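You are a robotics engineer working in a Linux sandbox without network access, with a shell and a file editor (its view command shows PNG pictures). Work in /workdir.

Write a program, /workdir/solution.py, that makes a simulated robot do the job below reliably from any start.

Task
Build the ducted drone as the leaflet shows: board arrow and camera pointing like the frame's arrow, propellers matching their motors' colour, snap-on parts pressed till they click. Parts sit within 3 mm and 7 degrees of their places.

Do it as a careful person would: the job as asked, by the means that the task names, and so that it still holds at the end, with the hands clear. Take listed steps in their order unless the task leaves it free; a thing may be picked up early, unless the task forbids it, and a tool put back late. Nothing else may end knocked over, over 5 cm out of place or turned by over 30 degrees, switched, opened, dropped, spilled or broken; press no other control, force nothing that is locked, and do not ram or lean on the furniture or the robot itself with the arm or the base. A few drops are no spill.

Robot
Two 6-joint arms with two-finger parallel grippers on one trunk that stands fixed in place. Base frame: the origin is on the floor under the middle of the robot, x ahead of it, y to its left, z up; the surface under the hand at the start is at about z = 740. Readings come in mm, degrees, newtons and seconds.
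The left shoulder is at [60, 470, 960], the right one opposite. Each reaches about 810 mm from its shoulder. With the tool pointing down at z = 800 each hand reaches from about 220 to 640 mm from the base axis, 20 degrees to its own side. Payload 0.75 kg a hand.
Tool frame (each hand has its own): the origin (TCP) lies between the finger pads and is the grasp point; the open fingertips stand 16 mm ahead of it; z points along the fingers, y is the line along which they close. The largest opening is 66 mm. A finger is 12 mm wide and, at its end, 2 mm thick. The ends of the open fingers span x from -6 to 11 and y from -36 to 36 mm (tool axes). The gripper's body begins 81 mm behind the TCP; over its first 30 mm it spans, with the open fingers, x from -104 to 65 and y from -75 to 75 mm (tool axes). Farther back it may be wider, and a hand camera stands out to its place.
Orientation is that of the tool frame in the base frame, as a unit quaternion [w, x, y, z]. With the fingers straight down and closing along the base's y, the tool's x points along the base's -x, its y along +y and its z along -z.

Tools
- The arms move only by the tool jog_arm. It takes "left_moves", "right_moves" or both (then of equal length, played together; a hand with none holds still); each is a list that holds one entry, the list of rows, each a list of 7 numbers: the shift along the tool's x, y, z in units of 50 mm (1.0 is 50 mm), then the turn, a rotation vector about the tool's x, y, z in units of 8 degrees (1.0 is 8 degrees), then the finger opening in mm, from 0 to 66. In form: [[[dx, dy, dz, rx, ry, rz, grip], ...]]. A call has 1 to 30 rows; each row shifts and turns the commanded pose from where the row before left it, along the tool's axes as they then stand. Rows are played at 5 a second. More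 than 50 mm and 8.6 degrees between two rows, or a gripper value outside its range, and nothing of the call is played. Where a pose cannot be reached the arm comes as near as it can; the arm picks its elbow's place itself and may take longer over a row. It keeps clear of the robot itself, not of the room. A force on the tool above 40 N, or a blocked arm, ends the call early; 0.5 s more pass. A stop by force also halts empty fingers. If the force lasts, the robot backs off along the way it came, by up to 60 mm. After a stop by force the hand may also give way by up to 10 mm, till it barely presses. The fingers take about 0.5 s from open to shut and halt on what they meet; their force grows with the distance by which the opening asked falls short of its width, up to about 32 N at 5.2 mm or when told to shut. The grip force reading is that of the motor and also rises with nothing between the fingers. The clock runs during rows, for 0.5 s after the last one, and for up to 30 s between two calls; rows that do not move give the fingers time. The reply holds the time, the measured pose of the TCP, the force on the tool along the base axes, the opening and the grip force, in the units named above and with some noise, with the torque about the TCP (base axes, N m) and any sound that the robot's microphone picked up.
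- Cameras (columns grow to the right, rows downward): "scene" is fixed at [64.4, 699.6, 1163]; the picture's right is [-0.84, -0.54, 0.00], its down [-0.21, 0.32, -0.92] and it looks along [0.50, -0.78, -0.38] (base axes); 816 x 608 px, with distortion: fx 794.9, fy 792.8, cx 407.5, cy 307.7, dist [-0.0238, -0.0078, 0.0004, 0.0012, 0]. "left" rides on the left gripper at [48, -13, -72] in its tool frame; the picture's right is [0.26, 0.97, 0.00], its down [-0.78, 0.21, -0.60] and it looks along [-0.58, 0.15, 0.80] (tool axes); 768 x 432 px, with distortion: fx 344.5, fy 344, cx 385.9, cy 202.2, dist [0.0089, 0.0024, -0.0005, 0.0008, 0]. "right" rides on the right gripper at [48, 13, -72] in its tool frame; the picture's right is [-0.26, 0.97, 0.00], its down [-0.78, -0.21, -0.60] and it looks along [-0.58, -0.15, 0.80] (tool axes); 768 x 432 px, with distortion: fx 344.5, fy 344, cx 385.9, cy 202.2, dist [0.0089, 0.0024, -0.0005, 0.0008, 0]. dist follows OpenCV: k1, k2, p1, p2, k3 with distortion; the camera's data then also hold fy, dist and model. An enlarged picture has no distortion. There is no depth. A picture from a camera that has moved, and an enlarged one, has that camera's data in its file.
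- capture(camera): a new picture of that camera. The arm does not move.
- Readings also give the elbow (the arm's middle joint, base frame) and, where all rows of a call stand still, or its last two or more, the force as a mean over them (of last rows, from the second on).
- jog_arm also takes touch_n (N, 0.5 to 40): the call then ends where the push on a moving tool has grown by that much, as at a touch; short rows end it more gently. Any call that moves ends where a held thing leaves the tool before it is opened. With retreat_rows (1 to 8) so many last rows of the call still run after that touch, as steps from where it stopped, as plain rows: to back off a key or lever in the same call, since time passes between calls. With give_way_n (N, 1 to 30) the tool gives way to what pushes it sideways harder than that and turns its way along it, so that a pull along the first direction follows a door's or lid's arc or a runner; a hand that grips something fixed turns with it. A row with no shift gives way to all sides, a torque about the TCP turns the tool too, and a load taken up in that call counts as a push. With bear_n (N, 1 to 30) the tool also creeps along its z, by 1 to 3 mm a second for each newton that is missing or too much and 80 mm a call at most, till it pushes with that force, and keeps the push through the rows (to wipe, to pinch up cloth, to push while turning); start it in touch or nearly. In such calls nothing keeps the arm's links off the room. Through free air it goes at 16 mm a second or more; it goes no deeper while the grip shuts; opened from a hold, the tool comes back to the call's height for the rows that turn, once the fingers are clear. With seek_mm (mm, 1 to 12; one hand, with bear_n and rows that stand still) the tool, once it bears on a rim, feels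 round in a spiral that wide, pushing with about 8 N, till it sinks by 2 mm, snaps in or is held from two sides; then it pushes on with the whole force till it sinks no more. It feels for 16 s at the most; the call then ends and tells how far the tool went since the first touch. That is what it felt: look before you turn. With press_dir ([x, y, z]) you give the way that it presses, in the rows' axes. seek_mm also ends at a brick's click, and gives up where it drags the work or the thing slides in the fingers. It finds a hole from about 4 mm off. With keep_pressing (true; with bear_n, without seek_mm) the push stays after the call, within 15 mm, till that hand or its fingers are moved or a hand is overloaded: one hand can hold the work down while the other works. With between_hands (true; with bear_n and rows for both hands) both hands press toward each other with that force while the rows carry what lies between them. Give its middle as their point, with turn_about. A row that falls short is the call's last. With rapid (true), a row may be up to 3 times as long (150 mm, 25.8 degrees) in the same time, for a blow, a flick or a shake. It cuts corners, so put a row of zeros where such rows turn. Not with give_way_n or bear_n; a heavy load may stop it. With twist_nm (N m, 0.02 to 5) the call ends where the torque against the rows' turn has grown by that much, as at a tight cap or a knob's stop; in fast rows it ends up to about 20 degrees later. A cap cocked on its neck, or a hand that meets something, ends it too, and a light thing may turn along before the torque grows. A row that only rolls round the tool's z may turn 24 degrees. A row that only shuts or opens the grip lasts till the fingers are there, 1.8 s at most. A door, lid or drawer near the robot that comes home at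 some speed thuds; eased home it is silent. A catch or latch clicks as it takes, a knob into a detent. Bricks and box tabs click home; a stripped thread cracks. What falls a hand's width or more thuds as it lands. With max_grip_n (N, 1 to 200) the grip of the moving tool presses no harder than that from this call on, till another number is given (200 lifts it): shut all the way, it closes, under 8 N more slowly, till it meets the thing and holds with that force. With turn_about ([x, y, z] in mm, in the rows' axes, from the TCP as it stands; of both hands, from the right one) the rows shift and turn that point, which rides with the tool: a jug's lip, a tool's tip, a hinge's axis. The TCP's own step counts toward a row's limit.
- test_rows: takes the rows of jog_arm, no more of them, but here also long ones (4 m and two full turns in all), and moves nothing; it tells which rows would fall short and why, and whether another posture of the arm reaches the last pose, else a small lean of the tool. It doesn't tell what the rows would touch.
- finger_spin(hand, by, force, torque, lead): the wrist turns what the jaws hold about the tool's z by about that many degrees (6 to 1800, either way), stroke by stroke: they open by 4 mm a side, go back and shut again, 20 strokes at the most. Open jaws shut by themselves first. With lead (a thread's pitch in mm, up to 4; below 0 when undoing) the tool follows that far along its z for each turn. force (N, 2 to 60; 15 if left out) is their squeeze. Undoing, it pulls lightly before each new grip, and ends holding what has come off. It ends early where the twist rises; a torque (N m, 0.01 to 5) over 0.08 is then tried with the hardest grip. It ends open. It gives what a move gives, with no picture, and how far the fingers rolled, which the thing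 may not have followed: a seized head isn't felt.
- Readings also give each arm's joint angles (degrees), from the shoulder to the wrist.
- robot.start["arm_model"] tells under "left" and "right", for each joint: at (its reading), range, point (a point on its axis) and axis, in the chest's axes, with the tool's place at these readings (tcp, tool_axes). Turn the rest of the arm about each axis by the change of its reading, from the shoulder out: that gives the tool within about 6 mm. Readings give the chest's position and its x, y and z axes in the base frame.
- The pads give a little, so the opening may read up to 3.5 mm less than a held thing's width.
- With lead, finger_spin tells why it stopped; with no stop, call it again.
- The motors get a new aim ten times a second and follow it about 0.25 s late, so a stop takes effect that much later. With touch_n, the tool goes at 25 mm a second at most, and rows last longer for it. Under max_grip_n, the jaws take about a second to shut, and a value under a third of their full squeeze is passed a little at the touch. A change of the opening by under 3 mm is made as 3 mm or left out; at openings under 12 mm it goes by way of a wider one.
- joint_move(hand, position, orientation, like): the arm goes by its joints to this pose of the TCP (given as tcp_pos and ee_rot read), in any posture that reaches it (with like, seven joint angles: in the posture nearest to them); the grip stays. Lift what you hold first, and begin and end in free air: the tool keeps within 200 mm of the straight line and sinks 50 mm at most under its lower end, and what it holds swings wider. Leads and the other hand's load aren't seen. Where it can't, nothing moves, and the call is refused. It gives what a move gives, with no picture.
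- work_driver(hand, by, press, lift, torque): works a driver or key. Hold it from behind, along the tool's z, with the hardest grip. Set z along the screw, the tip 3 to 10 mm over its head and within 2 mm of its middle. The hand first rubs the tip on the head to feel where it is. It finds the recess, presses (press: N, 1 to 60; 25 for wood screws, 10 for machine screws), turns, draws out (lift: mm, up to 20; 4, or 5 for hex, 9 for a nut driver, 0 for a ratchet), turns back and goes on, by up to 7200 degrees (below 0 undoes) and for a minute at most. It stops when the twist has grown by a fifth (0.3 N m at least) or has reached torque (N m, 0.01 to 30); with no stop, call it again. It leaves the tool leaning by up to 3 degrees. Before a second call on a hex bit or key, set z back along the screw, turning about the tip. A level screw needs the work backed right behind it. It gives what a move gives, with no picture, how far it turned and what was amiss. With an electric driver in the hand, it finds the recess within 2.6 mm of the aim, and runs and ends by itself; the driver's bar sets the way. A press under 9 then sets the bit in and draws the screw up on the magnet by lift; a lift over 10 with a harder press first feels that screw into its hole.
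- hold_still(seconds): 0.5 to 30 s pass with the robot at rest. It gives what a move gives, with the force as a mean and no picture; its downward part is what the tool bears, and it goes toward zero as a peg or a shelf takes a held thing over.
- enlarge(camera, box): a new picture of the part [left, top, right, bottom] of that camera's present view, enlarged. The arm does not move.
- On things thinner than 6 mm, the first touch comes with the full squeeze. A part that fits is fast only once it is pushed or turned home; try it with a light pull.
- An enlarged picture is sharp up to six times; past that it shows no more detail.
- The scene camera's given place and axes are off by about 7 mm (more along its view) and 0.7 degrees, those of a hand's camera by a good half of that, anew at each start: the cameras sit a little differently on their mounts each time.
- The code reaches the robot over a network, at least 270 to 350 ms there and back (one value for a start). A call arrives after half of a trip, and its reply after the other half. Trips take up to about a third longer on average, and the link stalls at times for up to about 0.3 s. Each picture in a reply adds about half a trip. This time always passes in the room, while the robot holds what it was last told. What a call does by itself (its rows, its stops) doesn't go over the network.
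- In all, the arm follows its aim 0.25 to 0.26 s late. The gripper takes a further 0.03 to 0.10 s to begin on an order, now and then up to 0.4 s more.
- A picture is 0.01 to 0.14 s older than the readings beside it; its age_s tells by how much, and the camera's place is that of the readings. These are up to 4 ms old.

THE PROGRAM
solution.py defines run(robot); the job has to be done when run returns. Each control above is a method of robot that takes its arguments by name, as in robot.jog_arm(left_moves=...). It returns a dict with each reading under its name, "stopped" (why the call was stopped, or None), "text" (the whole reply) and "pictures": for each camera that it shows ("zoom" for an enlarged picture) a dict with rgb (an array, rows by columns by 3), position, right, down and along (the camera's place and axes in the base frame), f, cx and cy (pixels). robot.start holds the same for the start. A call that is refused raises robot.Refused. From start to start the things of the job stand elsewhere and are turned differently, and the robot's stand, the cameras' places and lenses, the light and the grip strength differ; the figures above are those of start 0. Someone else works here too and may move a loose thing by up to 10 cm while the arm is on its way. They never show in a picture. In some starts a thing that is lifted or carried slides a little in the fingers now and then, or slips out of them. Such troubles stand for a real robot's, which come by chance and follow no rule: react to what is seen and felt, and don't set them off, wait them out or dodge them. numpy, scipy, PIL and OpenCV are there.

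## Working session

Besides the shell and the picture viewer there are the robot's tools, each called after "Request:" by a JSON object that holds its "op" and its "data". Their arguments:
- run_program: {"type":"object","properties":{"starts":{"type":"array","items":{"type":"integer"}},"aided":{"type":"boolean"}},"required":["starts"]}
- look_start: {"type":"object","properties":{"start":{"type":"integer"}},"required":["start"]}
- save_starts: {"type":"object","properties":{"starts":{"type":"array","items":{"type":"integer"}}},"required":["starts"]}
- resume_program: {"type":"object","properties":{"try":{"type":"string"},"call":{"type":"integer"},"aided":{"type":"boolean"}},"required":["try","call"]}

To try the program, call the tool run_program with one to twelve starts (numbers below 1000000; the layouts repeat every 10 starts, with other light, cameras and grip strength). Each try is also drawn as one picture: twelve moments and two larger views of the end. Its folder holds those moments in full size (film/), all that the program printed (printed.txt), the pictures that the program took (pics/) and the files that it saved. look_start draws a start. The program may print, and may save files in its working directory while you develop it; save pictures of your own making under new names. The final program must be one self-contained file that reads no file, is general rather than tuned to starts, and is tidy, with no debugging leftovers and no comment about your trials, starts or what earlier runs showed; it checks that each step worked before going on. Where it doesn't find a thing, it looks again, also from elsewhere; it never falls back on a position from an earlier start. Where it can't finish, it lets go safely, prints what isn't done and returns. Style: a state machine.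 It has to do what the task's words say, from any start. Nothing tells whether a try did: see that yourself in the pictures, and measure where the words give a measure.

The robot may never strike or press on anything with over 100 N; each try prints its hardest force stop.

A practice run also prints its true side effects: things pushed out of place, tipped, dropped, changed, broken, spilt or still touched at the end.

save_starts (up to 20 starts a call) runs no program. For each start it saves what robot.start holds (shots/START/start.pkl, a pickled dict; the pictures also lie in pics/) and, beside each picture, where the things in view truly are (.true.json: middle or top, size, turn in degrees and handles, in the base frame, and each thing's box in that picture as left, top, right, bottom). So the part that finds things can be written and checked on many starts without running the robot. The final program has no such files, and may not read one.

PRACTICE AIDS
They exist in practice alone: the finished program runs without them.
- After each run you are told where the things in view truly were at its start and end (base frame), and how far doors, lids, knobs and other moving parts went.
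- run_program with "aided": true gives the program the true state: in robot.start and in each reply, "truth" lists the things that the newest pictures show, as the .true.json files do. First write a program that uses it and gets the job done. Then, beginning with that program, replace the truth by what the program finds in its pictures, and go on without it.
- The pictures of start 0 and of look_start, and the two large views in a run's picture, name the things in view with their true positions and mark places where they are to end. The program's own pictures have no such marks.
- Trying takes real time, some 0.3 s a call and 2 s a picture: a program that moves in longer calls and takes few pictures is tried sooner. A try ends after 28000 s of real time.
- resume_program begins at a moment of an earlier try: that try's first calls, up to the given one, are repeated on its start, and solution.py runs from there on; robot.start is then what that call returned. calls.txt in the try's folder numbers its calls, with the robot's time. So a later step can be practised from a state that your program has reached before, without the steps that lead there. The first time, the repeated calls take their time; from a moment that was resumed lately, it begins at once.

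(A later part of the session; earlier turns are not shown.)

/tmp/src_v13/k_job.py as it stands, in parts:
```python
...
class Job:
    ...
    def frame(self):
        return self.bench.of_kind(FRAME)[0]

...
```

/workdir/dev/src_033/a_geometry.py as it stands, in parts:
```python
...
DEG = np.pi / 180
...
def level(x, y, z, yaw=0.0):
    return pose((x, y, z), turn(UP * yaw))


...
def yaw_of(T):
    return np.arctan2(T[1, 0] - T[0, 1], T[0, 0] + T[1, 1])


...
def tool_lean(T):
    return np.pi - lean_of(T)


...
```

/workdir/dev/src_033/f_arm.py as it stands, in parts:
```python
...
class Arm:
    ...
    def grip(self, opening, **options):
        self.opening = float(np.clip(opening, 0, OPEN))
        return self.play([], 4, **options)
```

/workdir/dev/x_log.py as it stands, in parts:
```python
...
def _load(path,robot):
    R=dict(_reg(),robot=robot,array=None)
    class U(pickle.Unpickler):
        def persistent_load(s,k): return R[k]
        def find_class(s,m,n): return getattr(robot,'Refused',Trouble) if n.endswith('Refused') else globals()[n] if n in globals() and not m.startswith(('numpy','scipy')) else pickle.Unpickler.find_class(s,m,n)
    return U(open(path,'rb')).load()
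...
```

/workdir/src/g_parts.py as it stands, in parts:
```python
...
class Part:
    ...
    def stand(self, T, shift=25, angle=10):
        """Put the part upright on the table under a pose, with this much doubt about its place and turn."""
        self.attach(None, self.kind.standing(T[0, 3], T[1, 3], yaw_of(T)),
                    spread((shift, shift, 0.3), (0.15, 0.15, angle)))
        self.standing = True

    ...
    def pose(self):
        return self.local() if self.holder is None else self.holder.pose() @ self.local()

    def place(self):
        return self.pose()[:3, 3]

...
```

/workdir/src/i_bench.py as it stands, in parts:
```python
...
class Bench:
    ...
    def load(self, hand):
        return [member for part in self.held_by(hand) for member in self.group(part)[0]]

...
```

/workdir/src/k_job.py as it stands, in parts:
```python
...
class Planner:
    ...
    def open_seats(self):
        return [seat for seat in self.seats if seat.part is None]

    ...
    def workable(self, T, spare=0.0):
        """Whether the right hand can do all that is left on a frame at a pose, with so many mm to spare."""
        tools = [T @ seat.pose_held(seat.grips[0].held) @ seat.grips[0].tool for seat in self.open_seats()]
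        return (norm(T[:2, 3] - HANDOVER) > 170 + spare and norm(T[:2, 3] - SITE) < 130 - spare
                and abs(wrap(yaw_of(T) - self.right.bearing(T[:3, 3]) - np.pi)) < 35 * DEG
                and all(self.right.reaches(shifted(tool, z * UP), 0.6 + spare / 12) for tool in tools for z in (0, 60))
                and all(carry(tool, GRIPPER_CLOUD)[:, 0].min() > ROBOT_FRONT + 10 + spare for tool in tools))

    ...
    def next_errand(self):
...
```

```bash
cd /workdir && cat src/g_parts.py; cat dev/x_shift.py; cat dev/st.py; cat dev/lib.py; ls runs/036_start0/*.pkl | wc -l; grep -n "seated" runs/036_start0/log.txt; grep -n "^CHOOSE" runs/036_start0/log.txt | awk '{printf "%s ", $2}'
```

```text
# ---------------------------------------------------------------- the parts and how to hold them

FINGERTIPS = np.array([3.65, 0.0, 16.0])  # the middle of the fingers' ends in the tool's axes
TIP_HALF_WIDTH = 5.0
LEANS = (0, 8, 15, 22, 28, 33, 38, 42)  # degrees


class Grip:
    """The tool's pose in a part's axes, and the part's pose in the tool once the fingers have shut."""

    def __init__(self, tool, width, opening, cost, fitting=False, held=None):
        self.tool, self.width, self.opening, self.cost, self.fitting = tool, width, opening, cost, fitting
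        self.held = inverse(tool) if held is None else held


def pinches(height, width, yaws, cost=0.0, fitting=False, leans=LEANS, room=12):
    """Grips across a part's middle with the fingers' lowest corner at a height, upright or leaning either way."""
    grips = []
    for yaw in yaws:
        for lean in sorted({sign * lean for lean in leans for sign in (-1, 1)}):
            side = 1 if lean >= 0 else -1
            corner = FINGERTIPS + (side * TIP_HALF_WIDTH, 0, 0)
            place = pose((-side * TIP_HALF_WIDTH * max(0, 1 - abs(lean) / 35), 0, height),
                         turn(-SIDEWAYS * lean * DEG) @ DOWN)
            tool = level(0, 0, 0, yaw * DEG) @ place @ pose(-corner)
            grips.append(Grip(tool, width, width + room, cost, fitting and lean == 0))
    return grips


def wall_grips():
    """Grips of a duct's wall from above. Leaning fingers tip the duct up about that wall as they shut."""
    grips = []
    for yaw in range(0, 360, 15):
        for side in (-1, 1):
            wall = level(0, 0, 0, yaw * DEG) @ pose((0, -side * 41.8, 19), DOWN)
            behind = pose(6 * UP - FINGERTIPS)
            for lean in LEANS[:6]:
                tool = wall @ pose(rotation=turn((-side * lean * DEG, 0, 0))) @ behind
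                grips.append(Grip(tool, 1.6, 20, 2 + (lean / 15) ** 2, held=inverse(wall @ behind)))
    return grips


def all_round(site, width, depths, cost=6.0, room=12):
    """Grips along the y axis of a pose on a part, from every side, with the fingertips so far past its origin."""
    return [Grip(site @ pose(rotation=turn(SIDEWAYS * pitch * DEG)) @ flip @ pose(depth * UP - FINGERTIPS),
                 width, min(width + room, OPEN), cost - 0.2 * depth)
            for pitch in np.arange(0, 360, 7.5) for flip in (np.eye(4), FLIP) for depth in depths]


def sites(x, y, z, yaws):
    """Poses at a point of a part that is turned through some angles, each with a level y axis."""
    return [level(0, 0, 0, yaw * DEG) @ pose((x, y, z)) for yaw in yaws]


def upright_site(x, z):
    return pose((x, 0, z), aligning(SIDEWAYS, UP))


def frame_grips():
    grips = pinches(-1.2, 47.5, (0, 180)) + pinches(4.8, 37.7, (90, 270), cost=1)
    for (x, y), _ in MOTORS:
        grips += all_round(level(x, y, 16, np.arctan2(y, x) + np.pi / 2), 17.2, (3,), cost=12)
    return grips


def board_grips():
    grips = pinches(3.2, 16.2, (0, 180), fitting=True) + all_round(pose((0, 0, 8)), 16.2, (1, 3))
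    return grips + [grip for site in sites(0, 0, 1, (0, 90)) for grip in all_round(site, 34, (2, 5), cost=7)]


def canopy_grips():
    grips = pinches(11, 43, (0, 180), fitting=True, room=16) + all_round(pose((0, 0, 13)), 43, (-6, 0, 4))
    return grips + all_round(level(5.8, 0, 12.7, np.pi / 2), 54.3, (0, 3), cost=8)


def duct_grips():
    grips = pinches(2.2, 27.1, (0, 90, 180, 270), fitting=True, leans=(0,), room=10) + wall_grips()
    walls = sites(0, 41.8, 20, range(0, 360, 20)) + sites(0, 41.8, 6, range(0, 360, 30))
    return grips + [grip for site in walls for grip in all_round(site, 3, (0, 4), room=16)]


def propeller_grips():
    grips = pinches(5.7, 12.9, (90, 270), fitting=True) + pinches(5.7, 12.9, (72, 108, 252, 288), cost=0.7)
    grips += pinches(7.9, 12.9, range(0, 360, 15), cost=4, leans=LEANS[2:])
    grips += [grip for site in sites(0, 0, 10, range(0, 180, 15)) for grip in all_round(site, 12.9, (0, 2))]
    grips += [grip for site in sites(0, 0, 5, (60, 90, 120)) for grip in all_round(site, 12.9, (1, 3), cost=7)]
    blades = [level(0, side * y, 4.2, np.pi / 2) for y in (15, 22, 28, 34) for side in (-1, 1)]
    grips += [grip for site in blades for grip in all_round(site, 11.3, (2, 3.5), cost=11, room=8)]
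    return grips + all_round(upright_site(0, 8), 16, (2,), cost=9)


def battery_grips():
    grips = pinches(7.5, 18.5, (0, 180), fitting=True) + all_round(level(0, 0, 9, np.pi / 2), 57.7, (0, 3))
    for x in (0, -18, 18):
        for site in (pose((x, 0, 9)), upright_site(x, 9)):
            grips += all_round(site, 18.3, (-2, 2), cost=6 + abs(x) / 9)
    return grips


def antenna_grips():
    grips = pinches(32.5, 16, range(0, 360, 15), fitting=True, room=18)
    for z, width, cost in ((38, 16, 6), (6, 14, 8)):
        for site in sites(0, 0, z, range(0, 180, 15)):
            grips += all_round(site, width, (1.5, 3.5), cost, room=14)
    return grips + all_round(upright_site(0, 22.8), 45.5, (2,), cost=12)


class Kind:
    """A sort of part. It looks the same every period degrees and shows its paint at about paint_height.

    Let go with a lean of up to steady degrees, it comes to stand.
    """

    def __init__(self, name, shape, count, period, paint, paint_height, grips, steady, feet=0.0, lookalikes=()):
        self.name, self.shape, self.count, self.period = name, shape, count, period * DEG
        self.paint, self.paint_height, self.grips, self.steady = paint, paint_height, grips, steady * DEG
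        self.feet, self.lookalikes, self.cloud = feet, lookalikes, shape.cloud(1.5)
        self.radius, self.top = norm(shape.points[:, :2]).max(), shape.points[:, 2].max()
        self.size, self.middle = max(self.radius, self.top / 2), UP * self.top / 2

    def standing(self, x, y, yaw):
        return level(x, y, TABLE + self.feet, yaw)

    def resting(self, x, y, rotation):
        """Its pose where it touches the table in an attitude."""
        return pose((x, y, TABLE + self.feet - (self.shape.points @ rotation[2]).min()), rotation)

    def alike(self, A, B, within=4.0):
        """Whether two poses of it come to much the same."""
        step = inverse(A) @ B
        swing = abs(wrap(yaw_of(step), self.period)) if self.period and self is not DUCT else 0
        return norm(carry(step, self.middle) - self.middle) < within and max(lean_of(step), swing) < 15 * DEG

    def yaws(self, stride):
        """Turns about its own axis that move its rim by about stride mm from one to the next."""
        count = round(self.period / min(30 * DEG, stride / self.radius))
        return np.linspace(0, self.period, max(1, count), endpoint=False)

    def attitudes(self):
        """Rotations in which it might lie after a fall. The wide frame cannot tip far."""
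        leans = [0, 15] if self.radius > 80 else np.linspace(0, 180, 9 if self.period else 13)
        most = 2 * max(len(leans) - 2, 7)
        return [turn(UP * bearing) @ turn(SIDEWAYS * lean * DEG) @ turn(UP * (yaw - bearing))
                for lean in leans for yaw in self.yaws(14)
                for bearing in np.linspace(0, 2 * np.pi, max(1, round(most * np.sin(lean * DEG))), endpoint=False)]


FRAME = Kind("frame", frame_shape(), 1, 360, "black", 5, frame_grips(), 30, feet=3.0, lookalikes=(90, 180, 270))
BOARD = Kind("flight board", board_shape(), 1, 360, "blue", 5, board_grips(), 35, lookalikes=(90, 180, 270))
CANOPY = Kind("canopy", canopy_shape(), 1, 360, "yellow", 18, canopy_grips(), 28, lookalikes=(180,))
DUCT = Kind("duct", duct_shape(), 4, 90, "white", 24, duct_grips(), 40)
PROPELLERS = {colour: Kind(colour + " propeller", propeller_shape(colour), 2, 180, colour, 5, propeller_grips(), 15)
              for colour in ("orange", "green")}
BATTERY = Kind("battery", battery_shape(), 1, 180, "black", 12, battery_grips(), 22)
ANTENNA = Kind("antenna", antenna_shape(), 1, 0, "red", 39, antenna_grips(), 0)
KINDS = [FRAME, DUCT, BOARD, CANOPY, BATTERY, *PROPELLERS.values(), ANTENNA]


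class Seat:
    """A place on the frame. Its part is free above engage mm, and is held with the tool turned by tool_yaw.

    A circular seat holds its part in whatever turn that comes down.
    """

    def __init__(self, step, kind, x, y, z, engage, tool_yaw=180, circular=False):
        self.step, self.kind, self.place = step, kind, pose((x, y, z))
        self.engage, self.tool_yaw, self.circular = engage, tool_yaw * DEG, circular
        self.grips = [grip for grip in kind.grips if grip.fitting and abs(self.swing(grip.tool)[1]) < 0.01]
        self.part, self.clicked, self.presses = None, False, 0

    def swing(self, tool):
        """For a tool's pose in the part's axes: the turn of the part on its seat, and what that leaves of tool_yaw."""
        wanted = wrap(self.tool_yaw - yaw_of(tool @ pose(rotation=DOWN)))
        rest = wrap(wanted, self.kind.period) if self.kind.period else 0.0
        return wanted - rest, rest

    def pose_held(self, held):
        """This place, in the one of its like turns that suits the hand for a part that sits so in it."""
        return self.place @ level(0, 0, 0, self.swing(inverse(held))[0])

    def pose_for(self, T):
        """This place, in the one of its like turns that is nearest to a pose on the frame."""
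        return self.place @ level(0, 0, 0, yaw_of(T) - (0 if self.circular else wrap(yaw_of(T), self.kind.period)))

    def miss(self, T):
        """How far a pose on the frame is from this place: sideways and upward in mm, and turned in degrees."""
        step = gap(T, self.pose_for(T))
        return norm(step[:2]), step[2], norm(step[3:]) / DEG

    def holds(self, T):
        """Whether a pose on the frame counts as this place. After a click, the picture need not agree as closely."""
        return max(self.miss(T) / np.array([2.2, 2.2, 5])) < (2 if self.clicked else 1)

    def take(self, part, frame):
        yaw = yaw_of(inverse(frame.pose()) @ part.pose())
        self.part = part
        part.attach(frame, self.place @ level(0, 0, 0, yaw), spread(0.1, 0.3))


def leaflet():
    """The seats in the order of the leaflet's steps."""
    return [Seat(2, BOARD, 0, 0, 10, 6.5), Seat(3, CANOPY, 0, 0, 4, 8),
            *[Seat(4, DUCT, x, y, 4, 17, circular=True) for (x, y), _ in MOTORS],
            *[Seat(5, PROPELLERS[colour], x, y, 21, 8, 90, circular=True) for (x, y), colour in MOTORS],
            Seat(6, BATTERY, 0, 0, 28, 5), Seat(7, ANTENNA, -49, 0, 4, 9.5, circular=True)]


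class Part:
    """A part whose pose is believed relative to its holder: the table (None), a hand or the frame."""

    def __init__(self, kind, belief):
        self.kind, self.belief, self.holder, self.anchor, self.standing = kind, belief, None, np.eye(4), False
        self.oriented, self.last_place, self.fallen, self.failed_grips = not kind.lookalikes, None, False, []

    def attach(self, holder, anchor, covariance):
        self.holder, self.anchor, self.standing = holder, anchor, False
        self.belief.reset(self, covariance)

    def stand(self, T, shift=25, angle=10):
        """Put the part upright on the table under a pose, with this much doubt about its place and turn."""
        self.attach(None, self.kind.standing(T[0, 3], T[1, 3], yaw_of(T)),
                    spread((shift, shift, 0.3), (0.15, 0.15, angle)))
        self.standing = True

    def doubt(self, shift, angle):
        """Allow for the part's having moved by about so many mm and degrees, in the ways that it can."""
        if self.standing:
            self.belief.loosen(self, spread((shift, shift, 0), (0, 0, angle)))
        elif isinstance(self.holder, Arm):
            self.belief.loosen(self, spread((shift, shift / 8, shift), (angle / 3, angle, angle / 3)))
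        else:
            self.belief.loosen(self, spread((shift, shift, shift / 2), (angle / 2, angle / 2, angle)))

    def local(self):
        return nudged(self.anchor, self.belief[self])

    def pose(self):
        return self.local() if self.holder is None else self.holder.pose() @ self.local()

    def place(self):
        return self.pose()[:3, 3]

    def middle(self):
        return carry(self.pose(), self.kind.middle)
# ---- dev: falsifies the believed place of a part once, as if it had been moved unseen
SHIFTS=[((418,-257),(430,-352)),((469,-291),(455,-405)),((462,-289),(430,-415))]
_choose=Job.choose
def choose(s):
    if not hasattr(s,'shifted'):
        s.shifted=True
        for a,b in SHIFTS:
            for p in s.bench.parts:
                if p.kind is DUCT and norm(p.place()[:2]-a)<14 and s.shifted is True:
                    print('SHIFT',p.place(),b);p.stand(level(*b,0,yaw_of(p.pose())),1,1);s.shifted=1
    return _choose(s)
Job.choose=choose
import sys;sys.path.insert(0,'dev')
import glob,os
src=''.join(open(f).read() for f in sorted(glob.glob('/workdir/src/*.py')))
exec(compile(src,'src','exec'));exec(open('/workdir/dev/x_log.py').read())
import glob,pickle,sys,os,json
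def load(upto='z'):
    return ''.join(open(f).read() for f in sorted(glob.glob('/workdir/src/*.py')) if os.path.basename(f)[0]<=upto)
exec(compile(load(os.environ.get('UPTO','z')),'src','exec'))
np.set_printoptions(precision=2,suppress=True,linewidth=200)
from PIL import Image
def draw(view,fits=(),outlines=(),label='',scale=1):
    im=np.clip(view.rgb,0,255).astype(np.uint8)
    if scale!=1: im=cv2.resize(im,None,fx=scale,fy=scale,interpolation=cv2.INTER_CUBIC)
    def dots(px,hits):
        for p,h in zip(px,hits):
            q=(p+.5)*scale-.5
            cv2.circle(im,(int(round(q[0]*8)),int(round(q[1]*8))),6,(0,255,0) if h>.35 else (255,0,255),-1,cv2.LINE_AA,3)
    for f in fits:
        if hasattr(f,'outline'): dots(f.outline.pixels,f.hits)
    for o in outlines: dots(o.pixels,np.ones(len(o.pixels)))
    cv2.putText(im,label,(4,16),0,.55,(255,255,0),1,cv2.LINE_AA)
    return im
def montage(ims,path,cols=2,w=None):
    if w: ims=[cv2.resize(i,(w,int(i.shape[0]*w/i.shape[1])),interpolation=cv2.INTER_AREA) for i in ims]
    h=max(i.shape[0] for i in ims);w=max(i.shape[1] for i in ims);rows=(len(ims)+cols-1)//cols
    W=np.zeros((h*rows,w*cols,3),np.uint8)
    for i,im in enumerate(ims): W[i//cols*h:i//cols*h+im.shape[0],i%cols*w:i%cols*w+im.shape[1]]=im
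    Image.fromarray(W).save(path)
def crop(im,px,m=25,scale=1):
    lo=np.maximum(px.min(0)*scale-m,0).astype(int);hi=(px.max(0)*scale+m).astype(int)
    return im[lo[1]:hi[1],lo[0]:hi[0]]
79
104:   seated flight board False [ 0.52 -0.22  0.23]
175:   seated canopy True [ 0.13 -0.02  0.24]
200:   seated duct True [0.06 0.11 0.23]
232:   seated duct True [0.08 0.07 0.11]
273:   seated duct True [0.13 0.18 0.05]
315:   seated duct True [0.18 0.15 0.34]
424:   seated green propeller False [0.17 0.02 0.57]
463:   seated orange propeller True [0.11 0.06 0.35]
510:   seated orange propeller True [0.05 0.32 0.59]
549:   seated green propeller True [0.13 0.27 0.38]
606:   seated battery True [ 0.67 -0.22  2.34]
645:   seated antenna True [ 0.28 -0.23  0.47]
c54 c95 c98 c141 c144 c203 c206 c247 c313 c316 c368 c431 c515 c558 c627 c677 c747 c790 c858 c946 c983 c1024 c1094 c1134 c1219 c1260 c1330 c1417 c1457 c1500 c1564 
```

```bash
cd /workdir && nproc && cat > dev/pushed.py <<'E'
# pushed.py: what the planner does when the frame has been pushed, at several stages
exec(open('/workdir/dev/st.py').read())
import time
from multiprocessing import Pool
class Rb: Refused=Trouble
def one(a):
    call,k=a
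    job=_load(f'/workdir/runs/036_start0/state_{call}.pkl',Rb);rng=np.random.default_rng(k)
    d=rng.uniform(25,100);an=rng.uniform(0,2*np.pi);sw=rng.uniform(-25,25)
    T=job.frame.pose();job.frame.stand(level(T[0,3]+d*np.cos(an),T[1,3]+d*np.sin(an),0,yaw_of(T)+sw*DEG),1,1)
    t0=time.process_time();w=job.plan.workable(job.frame.pose())
    for job.bench.squeeze in range(5):
        e=job.plan.next_errand()
        if e: break
    s='NONE' if not e else f"{e.hand.side} {e.part.kind.name} {'seat' if e.seat else e.spot[:2,3].round()} cost {e.grip.cost:.0f} w {e.grip.width} lean {tool_lean(e.part.pose()@e.grip.tool)/DEG:.0f}"
    return f"{call} open {len(job.plan.open_seats())} at {job.frame.place()[:2].round()} turn {sw:.0f} workable {w} sq {job.bench.squeeze} -> {s} cpu {time.process_time()-t0:.0f}"
if __name__=='__main__':
    calls=[int(c) for c in sys.argv[1].split(',')]
    with Pool(os.cpu_count()) as p:
        for l in p.imap(one,[(c,k) for c in calls for k in range(int(sys.argv[2]))]): print(l,flush=True)
E
grep -n -E "^CHOOSE|seated|^APPROACH" runs/036_start0/log.txt | cut -c1-90 | awk 'NR>8' | tail -62; time python3 dev/pushed.py 516,1330,1457 1 2>&1 | tail -3
```

```text
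2
104:   seated flight board False [ 0.52 -0.22  0.23]
105:CHOOSE c203 t=289.9 cpu=39 
109:CHOOSE c206 t=294.6 cpu=40 
110:APPROACH c206 t=294.6 cpu=40 right canopy at [ 682.75 -401.18] roll 6 lean 15 cost 0.0
123:CHOOSE c247 t=354.0 cpu=41 
124:APPROACH c247 t=354.0 cpu=41 right canopy at [ 559.43 -479.95] roll 6 lean 0 cost 0.0 
154:CHOOSE c313 t=456.6 cpu=56 
158:CHOOSE c316 t=460.2 cpu=57 
159:APPROACH c316 t=460.2 cpu=57 right canopy at [ 410.02 -172.29] roll 1 lean 0 cost 0.0 
175:   seated canopy True [ 0.13 -0.02  0.24]
176:CHOOSE c368 t=530.8 cpu=60 
177:APPROACH c368 t=530.8 cpu=60 right duct at [ 338.81 -348.12] roll 24 lean 0 cost 0.0 q
200:   seated duct True [0.06 0.11 0.23]
201:CHOOSE c431 t=618.5 cpu=65 
202:APPROACH c431 t=618.5 cpu=65 right duct at [ 621.66 -277.3 ] roll 108 lean 0 cost 0.0 
232:   seated duct True [0.08 0.07 0.11]
233:CHOOSE c515 t=736.3 cpu=68 
234:APPROACH c515 t=736.3 cpu=68 left duct at [377.9   76.49] roll -44 lean 0 cost 0.0 q [
248:CHOOSE c558 t=740.6 cpu=73 
249:APPROACH c558 t=740.6 cpu=73 right duct at [319.04  -0.16] roll -11 lean 0 cost 0.0 q 
273:   seated duct True [0.13 0.18 0.05]
274:CHOOSE c627 t=901.9 cpu=74 
275:APPROACH c627 t=901.9 cpu=74 left duct at [545.72  64.89] roll -68 lean 0 cost 2.0 q [
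290:CHOOSE c677 t=906.2 cpu=81 
291:APPROACH c677 t=906.2 cpu=81 right duct at [320.33  -0.6 ] roll -37 lean 0 cost 0.0 q 
315:   seated duct True [0.18 0.15 0.34]
316:CHOOSE c747 t=1083.9 cpu=84 
317:APPROACH c747 t=1083.9 cpu=85 left green propeller at [520.19 204.86] roll -82 lean 0 
330:CHOOSE c790 t=1088.9 cpu=85 
331:APPROACH c790 t=1088.9 cpu=85 right green propeller at [320.07  -1.49] roll 39 lean 0 
361:CHOOSE c858 t=1250.2 cpu=86 
362:APPROACH c858 t=1250.2 cpu=86 right green propeller at [ 402.77 -253.28] roll 84 lean 
404:CHOOSE c946 t=1364.9 cpu=89 
405:APPROACH c946 t=1364.9 cpu=89 right green propeller at [ 405.81 -251.69] roll 82 lean 
424:   seated green propeller False [0.17 0.02 0.57]
425:CHOOSE c983 t=1416.6 cpu=89 
426:APPROACH c983 t=1416.6 cpu=90 left orange propeller at [426.65 257.52] roll 59 lean 0 
439:CHOOSE c1024 t=1422.0 cpu=90 
440:APPROACH c1024 t=1422.0 cpu=90 right orange propeller at [320.49   0.05] roll 1 lean 0
463:   seated orange propeller True [0.11 0.06 0.35]
464:CHOOSE c1094 t=1583.2 cpu=92 
465:APPROACH c1094 t=1583.2 cpu=93 left orange propeller at [633.96 214.67] roll -3 lean 1
478:CHOOSE c1134 t=1589.5 cpu=93 
479:APPROACH c1134 t=1589.5 cpu=93 right orange propeller at [320.5    0.11] roll 29 lean 
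510:   seated orange propeller True [0.05 0.32 0.59]
511:CHOOSE c1219 t=1770.5 cpu=96 
512:APPROACH c1219 t=1770.5 cpu=97 left green propeller at [577.6  243.23] roll 69 lean 0 
525:CHOOSE c1260 t=1776.4 cpu=97 
526:APPROACH c1260 t=1776.4 cpu=97 right green propeller at [320.67   0.63] roll 11 lean 0
549:   seated green propeller True [0.13 0.27 0.38]
550:CHOOSE c1330 t=1938.4 cpu=99 
551:APPROACH c1330 t=1938.4 cpu=99 right battery at [ 513.26 -408.75] roll -79 lean 0 cost
588:CHOOSE c1417 t=2062.9 cpu=104 
589:APPROACH c1417 t=2062.9 cpu=104 right battery at [ 411.6  -172.62] roll 1 lean 3 cost 
606:   seated battery True [ 0.67 -0.22  2.34]
607:CHOOSE c1457 t=2118.1 cpu=115 
608:APPROACH c1457 t=2118.1 cpu=115 left antenna at [706.47 202.99] roll 3 lean 33 cost 0.
621:CHOOSE c1500 t=2129.7 cpu=116 
622:APPROACH c1500 t=2129.7 cpu=116 right antenna at [320.19  -0.37] roll -1 lean 0 cost 0
645:   seated antenna True [ 0.28 -0.23  0.47]
646:CHOOSE c1564 t=2286.3 cpu=117 
    raise value
FileNotFoundError: [Errno 2] No such file or directory: '/workdir/runs/036_start0/state_516.pkl'
real	0m1.083s
user	0m1.180s
sys	0m0.084s
```

```bash
cd /workdir && time python3 dev/pushed.py 203,368,515,747,1094,1330,1500 6 2>&1 | tail -50
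```

```text
203 open 11 at [ 401. -102.] turn -23 workable False sq 0 -> right frame [ 410. -175.] cost 0 w 47.5 lean 0 cpu 0
203 open 11 at [ 471. -193.] turn -18 workable True sq 0 -> right duct [ 560. -490.] cost 2 w 1.6 lean 0 cpu 0
203 open 11 at [ 397. -131.] turn 16 workable False sq 0 -> right frame [ 410. -175.] cost 0 w 47.5 lean 0 cpu 0
203 open 11 at [ 413. -143.] turn 15 workable True sq 0 -> right canopy [ 560. -480.] cost 0 w 43 lean 15 cpu 0
203 open 11 at [ 315. -181.] turn 24 workable False sq 0 -> right frame [ 410. -175.] cost 0 w 47.5 lean 0 cpu 0
203 open 11 at [ 441. -254.] turn 1 workable True sq 0 -> right duct [ 360. -430.] cost 0 w 27.1 lean 0 cpu 0
368 open 10 at [ 400. -101.] turn -23 workable False sq 0 -> right frame [ 410. -175.] cost 0 w 47.5 lean 0 cpu 0
368 open 10 at [ 470. -192.] turn -18 workable True sq 0 -> right duct seat cost 0 w 27.1 lean 0 cpu 0
368 open 10 at [ 396. -130.] turn 16 workable False sq 0 -> right frame [ 410. -175.] cost 0 w 47.5 lean 0 cpu 0
368 open 10 at [ 412. -142.] turn 15 workable False sq 0 -> right frame [ 410. -175.] cost 0 w 47.5 lean 0 cpu 0
368 open 10 at [ 314. -180.] turn 24 workable False sq 0 -> right frame [ 410. -175.] cost 0 w 47.5 lean 0 cpu 0
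368 open 10 at [ 440. -253.] turn 1 workable True sq 0 -> right duct seat cost 0 w 27.1 lean 0 cpu 0
515 open 8 at [ 400. -101.] turn -23 workable False sq 0 -> right frame [ 410. -175.] cost 0 w 47.5 lean 0 cpu 0
515 open 8 at [ 469. -192.] turn -18 workable True sq 0 -> left duct [320.   0.] cost 0 w 27.1 lean 0 cpu 0
515 open 8 at [ 396. -130.] turn 16 workable False sq 0 -> right frame [ 410. -175.] cost 0 w 47.5 lean 0 cpu 0
515 open 8 at [ 412. -142.] turn 15 workable False sq 0 -> right frame [ 410. -175.] cost 0 w 47.5 lean 0 cpu 0
515 open 8 at [ 313. -180.] turn 24 workable False sq 0 -> right frame [ 410. -175.] cost 0 w 47.5 lean 0 cpu 0
515 open 8 at [ 439. -253.] turn 1 workable True sq 0 -> left duct [320.   0.] cost 0 w 27.1 lean 0 cpu 0
747 open 6 at [ 399. -102.] turn -23 workable False sq 0 -> right frame [ 410. -175.] cost 11 w 17.2 lean 0 cpu 1
747 open 6 at [ 469. -193.] turn -18 workable True sq 0 -> left green propeller [320.   0.] cost 0 w 12.9 lean 0 cpu 0
747 open 6 at [ 395. -131.] turn 16 workable False sq 0 -> right frame [ 410. -175.] cost 11 w 17.2 lean 0 cpu 1
747 open 6 at [ 411. -143.] turn 15 workable False sq 0 -> right frame [ 410. -175.] cost 11 w 17.2 lean 0 cpu 1
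747 open 6 at [ 313. -181.] turn 24 workable False sq 0 -> right frame [ 410. -175.] cost 11 w 17.2 lean 0 cpu 1
747 open 6 at [ 439. -254.] turn 1 workable True sq 0 -> left green propeller [320.   0.] cost 0 w 12.9 lean 0 cpu 0
1094 open 4 at [ 402. -100.] turn -23 workable False sq 0 -> right frame [ 410. -175.] cost 11 w 17.2 lean 0 cpu 1
1094 open 4 at [ 472. -192.] turn -18 workable True sq 0 -> left orange propeller [320.   0.] cost 4 w 12.9 lean 15 cpu 0
1094 open 4 at [ 398. -130.] turn 16 workable False sq 0 -> right frame [ 410. -175.] cost 11 w 17.2 lean 0 cpu 1
1094 open 4 at [ 414. -141.] turn 15 workable False sq 0 -> right frame [ 410. -175.] cost 11 w 17.2 lean 0 cpu 1
1094 open 4 at [ 316. -179.] turn 24 workable True sq 0 -> left orange propeller [320.  10.] cost 4 w 12.9 lean 15 cpu 0
1094 open 4 at [ 442. -252.] turn 1 workable True sq 0 -> left orange propeller [320.   0.] cost 4 w 12.9 lean 15 cpu 0
1330 open 2 at [ 403. -100.] turn -23 workable False sq 4 -> NONE cpu 47
1330 open 2 at [ 473. -192.] turn -18 workable True sq 0 -> right battery seat cost 0 w 18.5 lean 0 cpu 0
1330 open 2 at [ 399. -130.] turn 16 workable False sq 4 -> NONE cpu 46
1330 open 2 at [ 415. -141.] turn 15 workable True sq 0 -> right battery seat cost 0 w 18.5 lean 0 cpu 0
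1330 open 2 at [ 317. -179.] turn 24 workable True sq 0 -> right battery seat cost 0 w 18.5 lean 0 cpu 0
1330 open 2 at [ 443. -252.] turn 1 workable True sq 0 -> right battery seat cost 0 w 18.5 lean 0 cpu 0
1500 open 1 at [409. -96.] turn -23 workable False sq 0 -> right antenna [ 320. -320.] cost 0 w 16 lean 0 cpu 9
1500 open 1 at [ 478. -188.] turn -18 workable True sq 0 -> right antenna seat cost 0 w 16 lean 0 cpu 0
1500 open 1 at [ 404. -126.] turn 16 workable False sq 4 -> NONE cpu 53
1500 open 1 at [ 420. -137.] turn 15 workable False sq 4 -> NONE cpu 48
1500 open 1 at [ 322. -175.] turn 24 workable True sq 0 -> right antenna seat cost 0 w 16 lean 0 cpu 0
1500 open 1 at [ 448. -248.] turn 1 workable True sq 0 -> right antenna seat cost 0 w 16 lean 0 cpu 0
real	1m49.681s
user	3m25.219s
sys	0m11.259s
```

```bash
cd /workdir && cat > /tmp/pj.py <<'E'
import json,cv2,numpy as np
P=[(356,-173),(409,-276),(452,-123),(505,-226)]
ims=[]
for n in (1438,1502,1504,1536,1552,1590):
    j=json.load(open(f'runs/037_start206/pics/{n}_zoom.json'));im=cv2.imread(f'runs/037_start206/pics/{n}_zoom.png')
    R=np.array([j['right'],j['down'],j['along']]);c=np.array(j['position'])
    print(n,c)
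    for x,y in P:
        a=np.linspace(0,6.28,90);p=np.c_[x+43*np.cos(a),y+43*np.sin(a),0*a+773];q=(p-c)@R.T
        for u in q:
            if u[2]>10: cv2.circle(im,(int(j['cx']+j['f']*u[0]/u[2]),int(j['cy']+j['f']*u[1]/u[2])),2,(0,0,255),-1)
    im=cv2.resize(im,(640,360));cv2.putText(im,str(n),(3,18),0,.6,(0,255,255),2);ims.append(im)
cv2.imwrite('/tmp/a.png',np.vstack([np.hstack(ims[:3]),np.hstack(ims[3:])]))
E
python3 /tmp/pj.py
```

```text
1438 [392.2 -46.6 876.6]
1502 [ 370.5 -188.7  885.7]
1504 [ 370.7 -188.5  886.2]
1536 [324.1  78.7 865.3]
1552 [321.5  99.3 871.4]
1590 [ 413.1 -149.2  901.7]
```

View /tmp/a.png

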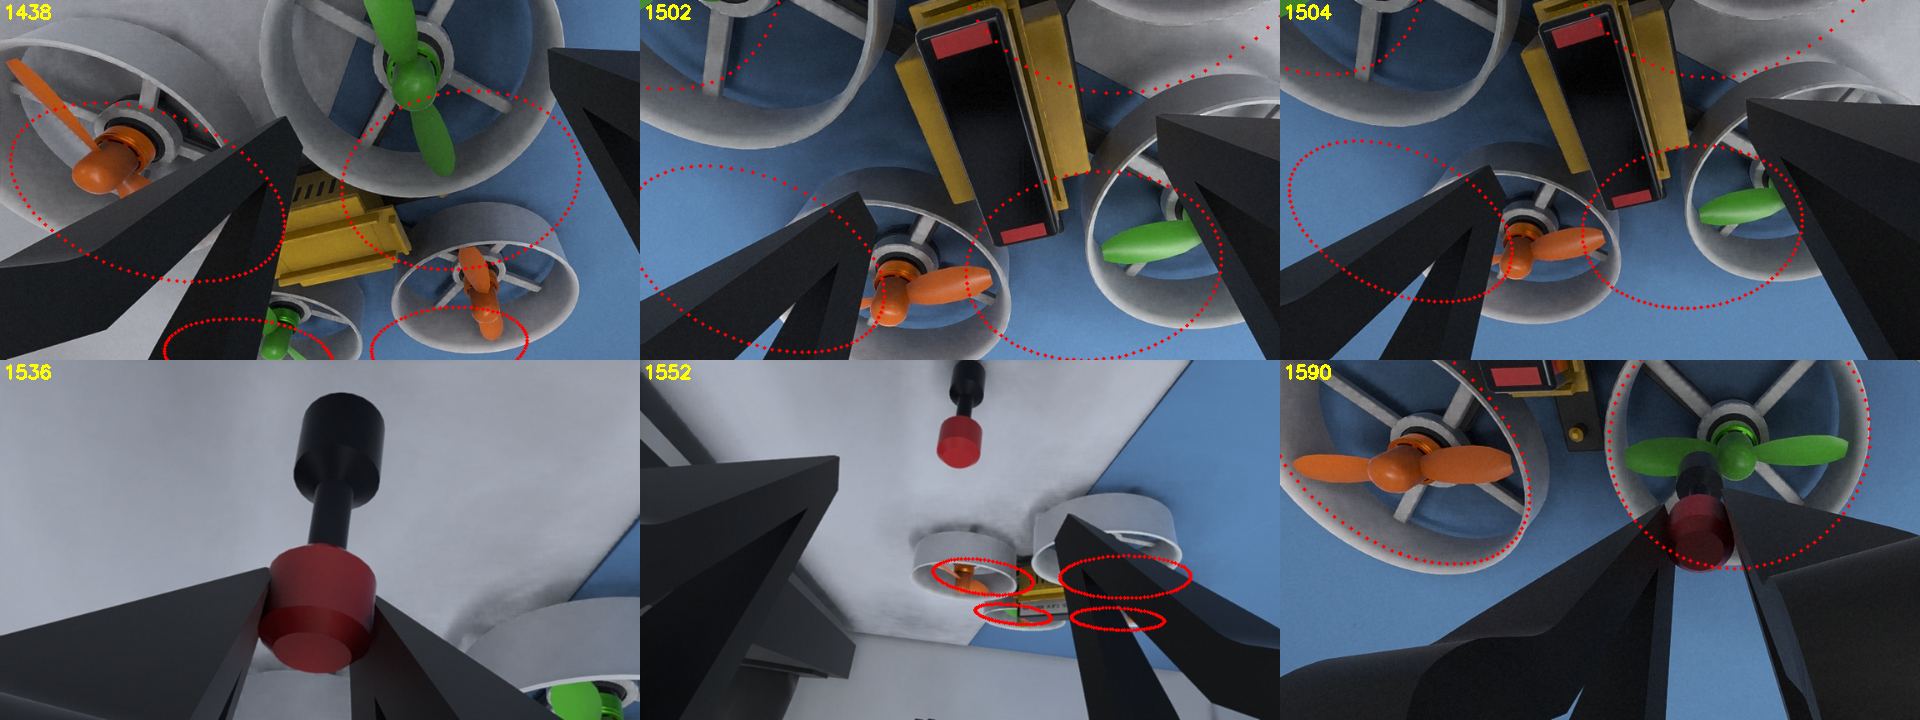

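```bash
cd /workdir && cat src/f_arm.py
```

```text
# ---------------------------------------------------------------- the arms

DOWN = np.diag([-1.0, 1.0, -1.0])
SIDEWAYS = np.array([0.0, 1.0, 0.0])
OPEN, SHUT = 66.0, 0.3  # the widest opening, and the most that fingers read when shut on nothing
JOINTS = [0, 1, 3, 4, 5, 6]  # the entries of a reading that belong to real joints
COMFORT = np.array([(-100, 100), (-30, 69.5), (22, 150), (-80, 80), (12, 120), (-172, 172)])  # degrees
STIFFNESS = np.array([100, 265, 227, 20, 37, 20]) * 1e3  # N mm per radian


def reported_pose(reply, side):
    w, x, y, z = reply[side + "_ee_rot"]
    return pose(reply[side + "_tcp_pos"], Rotation.from_quat([x, y, z, w]).as_matrix())


class Arm:
    """One arm in terms of its own readings: kinematics, the commanded pose and plain moves."""

    def __init__(self, robot, side):
        self.robot, self.side = robot, side
        start, model = robot.start, robot.start["arm_model"][side]
        chest = pose(start["chest position"], np.transpose(start["chest axes"]))
        self.shoulder, elbow, wrist = carry(chest, np.array(model["point"])[[1, 3, 5]])
        upper = elbow - self.shoulder
        self.upper, self.fore, self.palm = norm(upper), norm(wrist - elbow), norm(carry(chest, model["tcp"]) - wrist)
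        self.crook = np.arctan2(upper[:2] @ unit((wrist - self.shoulder)[:2]), upper[2]) - model["at"][1] * DEG
        self.limits = np.clip(np.array(model["range"])[JOINTS], COMFORT[:, :1], COMFORT[:, 1:]) * DEG
        self.sounds = []
        self.hear(start)
        self.command, self.opening, self.command_known = self.read, OPEN, False

    def listen(self, reply):
        for line in reply.get("text", "").splitlines():
            if line.startswith("heard"):
                self.sounds += [word for word in re.findall("[a-z]+", line) if word in ("snap", "pop")]

    def hear(self, reply):
        self.reply, self.width, self.force = reply, reply[self.side + "_grip_width"], reply[self.side + "_force"]
        self.listen(reply)
        self.take_reading(reported_pose(reply, self.side))

    def clicked(self):
        """Whether a part has snapped on since the sounds were last cleared, and not popped off again."""
        return self.sounds[-1:] == ["snap"]

    def take_reading(self, T):
        self.read, self.joints = T, self.solve(T)

    def forward(self, q):
        waist = turn(UP * q[0])
        forearm = waist @ turn(SIDEWAYS * (q[1] + q[2]))
        R = forearm @ turn(UP * q[3]) @ turn(SIDEWAYS * q[4]) @ turn(UP * q[5])
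        elbow = self.shoulder + self.upper * waist @ turn(SIDEWAYS * (q[1] + self.crook))[:, 2]
        return pose(elbow + self.fore * forearm[:, 2] + self.palm * R[:, 2], R)

    def solve(self, T):
        """The joint angles for a pose, elbow up. Out of reach, the arm is straight."""
        span = T[:3, 3] - self.palm * T[:3, 2] - self.shoulder
        length = np.clip(norm(span), 50, self.upper + self.fore - 0.1)
        slope = np.arctan2(norm(span[:2]), span[2])
        upper = slope - np.arccos((self.upper ** 2 + length ** 2 - self.fore ** 2) / (2 * self.upper * length))
        fore = slope + np.arccos((self.fore ** 2 + length ** 2 - self.upper ** 2) / (2 * self.fore * length))
        waist = np.arctan2(span[1], span[0])
        R = (turn(UP * waist) @ turn(SIDEWAYS * fore)).T @ T[:3, :3]
        return np.array([waist, upper - self.crook, fore - upper + self.crook,
                         np.arctan2(R[1, 2], R[0, 2]), lean_of(R), np.arctan2(R[2, 1], -R[2, 0])])

    def comfortable(self, q, margin=0.0):
        slack = np.array([3, 2, 6, 5, 3, 6]) * DEG * margin
        return bool((q > self.limits[:, 0] + slack).all() and (q < self.limits[:, 1] - slack).all())

    def bearing(self, point):
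        return np.arctan2(point[1] - self.shoulder[1], point[0] - self.shoulder[0])

    def distance(self, point):
        return norm(point[..., :2] - self.shoulder[:2])

    def posed(self, point, roll=0.0, lean=(0, 0, 0)):
        """The tool at a point, pointing down but for a lean. At roll 0 its camera is on the shoulder's side."""
        return pose(point, turn(lean) @ turn(UP * (self.bearing(point) - roll)) @ DOWN)

    def attitude(self, T):
        """The roll and the lean of a pose."""
        lean = aligning(-UP, T[:3, 2])
        return wrap(self.bearing(T[:3, 3]) - yaw_of(lean.T @ T[:3, :3] @ DOWN)), turn_vector(lean)

    def route(self, start, end, stride):
        """Poses from start to end, rolling the way round that the wrist allows."""
        first, last = (np.hstack([T[:3, 3], *self.attitude(T)]) for T in (start, end))
        change = last - first
        swing = abs(change[3]) + norm(change[4:]) + abs(self.bearing(last) - self.bearing(first))
        count = int(max(norm(change[:3]) / stride, swing / (7.5 * DEG))) + 1
        return [self.posed(s[:3], s[3], s[4:]) for s in first + np.outer(np.arange(1, count + 1) / count, change)]

    @staticmethod
    def leads(q):
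        """By how much each joint's command must differ from it before it starts to move back, and on."""
        back = np.array([-0.1, -1.0, -0.55, -0.15, -0.2, -0.15]) * DEG
        on = np.array([0.1, -0.15, -0.3, 0.15, 0.0, 0.15]) * DEG
        back[1], on[1] = back[1] - 0.022 * max(q[1], 0), on[1] - 0.01 * max(q[1], 0)
        return back, on

    def command_for(self, T, heading):
        """The command under which the readings come to T after a climb (1) or a descent (-1), or rest there (0)."""
        q = self.solve(T)
        back, on = self.leads(q)
        lead = (back + on) / 2
        lead[1] += heading * (back[1] - on[1]) / 2
        return self.forward(q + lead)

    def play(self, poses, rest=0, **options):
        """Send the command through these poses. Gives the reason if the call was stopped."""
        path = [self.command]
        for T in poses:
            last, step = path[-1], gap(T, path[-1])
            count = int(max(norm(step[:3]) / 45, norm(step[3:]) / (8 * DEG))) + 1
            path += [nudged(last, step * (k + 1) / count) for k in range(count)]
        path = path[1:] + path[-1:] * rest
        for first in range(0, len(path), 30):
            rows = []
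            for T in path[first:first + 30]:
                step = inverse(self.command) @ T
                rows.append(np.r_[step[:3, 3] / 50, turn_vector(step[:3, :3]) / (8 * DEG), self.opening].tolist())
                self.command = T
            self.hear(self.robot.jog_arm(**{self.side + "_moves": [rows]}, **options))
            if self.reply["stopped"] or "out of reach" in self.reply["text"]:
                self.command, self.command_known = self.read, False
                return self.reply["stopped"] or "out of reach"
        return None

    def slope(self, probe):
        """How a pose that rides on the tool moves with each joint."""
        here = self.forward(self.joints) @ probe
        return np.transpose([gap(self.forward(self.joints + step) @ probe, here) for step in np.eye(6) * 1e-5]) / 1e-5

    def bear(self, force, probe):
        """Push straight down on what the tool rests on with so many newtons more."""
        q = self.solve(self.command) - self.slope(probe)[2] * force / STIFFNESS
        return self.play(self.route(self.command, self.forward(q), 4), rest=2)

    def climb(self, shift, stride=10):
        """Take up the shoulder's slack, then move the tool by a shift."""
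        poses = [self.read] + self.route(self.read, shifted(self.read, shift), stride)
        poses = [self.command_for(T, 1) for T in poses]
        return self.play(self.route(self.command, poses[0], 20) + poses[1:])

    def anchor(self, T):
        """Go to a pose near by through the joints, after which the command is known again."""
        x, y, z, w = Rotation.from_matrix(T[:3, :3]).as_quat().tolist()
        self.hear(self.robot.joint_move(hand=self.side, position=T[:3, 3].tolist(), orientation=[w, x, y, z]))
        self.command, self.command_known = T, True

    def grip(self, opening, **options):
        self.opening = float(np.clip(opening, 0, OPEN))
        return self.play([], 4, **options)
```

```bash
cd /workdir && cat src/h_hand.py | head -90; ls runs/*/log.pkl | wc -l; ls -d runs/03[0-7]* | sed 's/_start.*//' | uniq -c; cat dev/x_deaf.py; cat dev/ed.py
```

```text
# ---------------------------------------------------------------- the hands

FINGERS = {side: finger_shape(side) for side in (-1, 1)}
KNUCKLES = {side: knuckle_shape(side) for side in (-1, 1)}
FINGER_CLOUDS = {side: FINGERS[side].cloud(3.5) for side in (-1, 1)}
KNUCKLE_CLOUDS = {side: KNUCKLES[side].cloud(9) for side in (-1, 1)}
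GRIPPER_CLOUD = gripper_shape().cloud(9)
PLAY = spread(0.25, 0.08)  # what the joints' offsets leave unexplained of the tool's pose


def spread_apart(clouds, opening):
    return np.concatenate([clouds[side] + side * opening / 2 * SIDEWAYS for side in (-1, 1)])


def finger_gap(points, opening):
    """How near points in the tool's axes come to the fingers' ends."""
    folded = np.c_[points[:, 0], np.abs(points[:, 1]) - opening / 2, points[:, 2]]
    return FINGERS[1].outside(folded[points[:, 2] > -30]).min(initial=99.0)


class Hand(Arm):
    """An arm with its camera. It learns from its pictures where the tool truly is."""

    def __init__(self, robot, side, belief):
        super().__init__(robot, side)
        self.belief, self.gains = belief, np.ones(3)
        self.lens = View(robot.start["pictures"][side])
        self.mount, self.last_seen_from = inverse(self.read) @ self.lens.read, self.read
        belief.reset((self, "joints"), np.diag((np.array([0.8, 0.5, 0.5, 2, 2, 2]) * DEG) ** 2))
        belief.reset((self, "play"), PLAY)
        belief.reset((self, "mount"), spread(4, 0.4))

    def pose(self):
        return nudged(self.forward(self.joints + self.belief[self, "joints"]), self.belief[self, "play"])

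    def camera_in_tool(self):
        return nudged(self.mount, self.belief[self, "mount"])

    def camera(self):
        return self.pose() @ self.camera_in_tool()

    def reading_for(self, T):
        """What the readings say when the tool truly stands at T."""
        return self.forward(self.solve(T) - self.belief[self, "joints"])

    def reaches(self, T, margin=0.0):
        return self.comfortable(self.solve(T) - self.belief[self, "joints"], margin)

    def fingers(self, shapes):
        return [(shapes[side], pose(side * self.width / 2 * SIDEWAYS)) for side in (-1, 1)]

    def fingers_in_view(self):
        tool = inverse(self.camera_in_tool())
        return [(shape, tool @ T) for shape, T in self.fingers(FINGERS) + self.fingers(KNUCKLES)]

    def picture(self, points=None, border=6.0):
        """A picture of everything, or enlarged round some points with a border in mm."""
        size = np.array([self.lens.width, self.lens.height])
        low, high = np.zeros(2), size
        if points is not None:
            seen = carry(inverse(self.camera()), points)
            pixels = np.clip(self.lens.project(seen), 0, size)
            wanted = np.ptp(pixels, axis=0) + 2 * border * self.lens.f / max(seen[:, 2].mean(), 50)
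            half = size / 2 * np.clip((wanted / size).max(), 0.22, 1)
            middle = np.clip((pixels.min(0) + pixels.max(0)) / 2, half, size - half)
            low, high = middle - half, middle + half
        reply = self.robot.enlarge(camera=self.side, box=np.r_[low, high].round().astype(int).tolist())
        self.listen(reply)
        view = View(reply["pictures"]["zoom"], self.gains)
        self.take_reading(view.read @ inverse(self.mount))
        moved = gap(self.read, self.last_seen_from)
        keep = np.exp(-norm(moved[:3]) / 120 - norm(moved[3:]) / (45 * DEG) - 0.02)
        self.belief.loosen((self, "play"), PLAY * (1 - keep ** 2), keep)
        self.last_seen_from = self.read
        return view

    def sight_fingers(self, opening):
        """Take a picture of the fingers at an opening. Gives a function that fits the tool's pose to it."""
        self.grip(opening)
        view, fingers, knuckles = self.picture(), self.fingers(FINGERS), self.fingers(KNUCKLES)
        gains = balance(view.rgb)
        view.rgb *= np.float32(gains)
        self.gains = self.gains * gains
        silhouette = copy.copy(view)
        silhouette.rgb = np.maximum(view.rgb, np.float32(0.5 * np.percentile(view.rgb, 75)))

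        def fitted(guess, covariance, start, coarse=()):
            for picture, reaches in [(silhouette, reaches) for reaches in coarse] + [(view, (4,))]:
                hiding = [(shape, start @ T) for shape, T in knuckles]
                fit = Fit(picture, fingers, guess, covariance, hiding, view.read[2, :3], reaches, start)
103
      2 runs/030
      6 runs/031
      4 runs/032
     12 runs/033
     12 runs/034
      6 runs/035
      4 runs/036
     12 runs/037
# ---- dev: falsifies the program's own beliefs (unheard clicks, misjudged seats, turned parts, an unfindable frame)
# seats: 0 board 1 canopy 2-5 ducts 6-9 propellers 10 battery 11 antenna; keyed by where the board lies
PLANS={(426,-342):dict(deaf=[1,6,10],turn=[3,7],roll=[8]),(467,-438):dict(deaf=[2,9,11],turn=[9,5],roll=[1]),
       (468,-388):dict(deaf=[5,7],turn=[7,6],roll=[10,2]),(449,-356):dict(deaf=[3,8,10],turn=[8],roll=[0]),
       (461,-423):dict(deaf=[4,9],turn=[9],roll=[6]),(365,-378):dict(blind=10)}
CPU=400;_S=dict(plan=None,lied=set(),rolled=set(),blind=False)
def _no(s):
    e=_JOB.errand;return _JOB.plan.seats.index(e.seat) if e and e.seat else -1
def _in(key,n): return n in (_S['plan'] or {}).get(key,())
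_choose=Job.choose
def choose(s):
    if _S['plan'] is None:
        b=next(p for p in s.bench.parts if p.kind is BOARD).place()[:2]
        _S['plan']=next((v for k,v in PLANS.items() if norm(b-k)<18),{});print('PLAN',_S['plan'])
    return _choose(s)
Job.choose=choose
_listen=Arm.listen
def listen(s,reply):
    if not ('_JOB' in globals() and _in('deaf',_no(s))): _listen(s,reply)
Arm.listen=listen
_holds=Seat.holds
def holds(s,T):
    n=_JOB.plan.seats.index(s)
    if _LOG['state']=='grasp' and _in('deaf',n) and s.presses and n not in _S['lied']:
        _S['lied'].add(n);print('LIE',n);return False
    return _holds(s,T)
Seat.holds=holds
_ph=Seat.pose_held
def pose_held(s,held):
    return _ph(s,held)@level(0,0,0,16*DEG*(_in('turn',_JOB.plan.seats.index(s)) and not s.presses))
Seat.pose_held=pose_held
_lal=Job.look_at_load
def look_at_load(s):
    n=_no(s)
    if _LOG['state']=='align' and _in('roll',n) and n not in _S['rolled']:
        _S['rolled'].add(n);print('ROLL',n);s.right.play([s.right.command@level(0,0,0,8*DEG)],3)
    if _LOG['state']=='align' and n==(_S['plan'] or {}).get('blind') and not _S['blind']: _S['blind']=True;print('BLIND')
    return _lal(s)
Job.look_at_load=look_at_load
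_trk=Bench.track
def track(s,hand,view,part,*a,**k):
    return False if _S['blind'] and part.kind is FRAME else _trk(s,hand,view,part,*a,**k)
Bench.track=track
def sub(f,a,b,n=1):
    f='/workdir/src/'+f if '/' not in f else f
    s=open(f).read();assert s.count(a)>=1,(f,a);assert n==0 or s.count(a)==n,(s.count(a),a);open(f,'w').write(s.replace(a,b))
def between(f,a,b,new):
    f='/workdir/src/'+f if '/' not in f else f
    s=open(f).read();i=s.index(a);j=s.index(b,i+1) if b else len(s);open(f,'w').write(s[:i]+new+s[j:])
```

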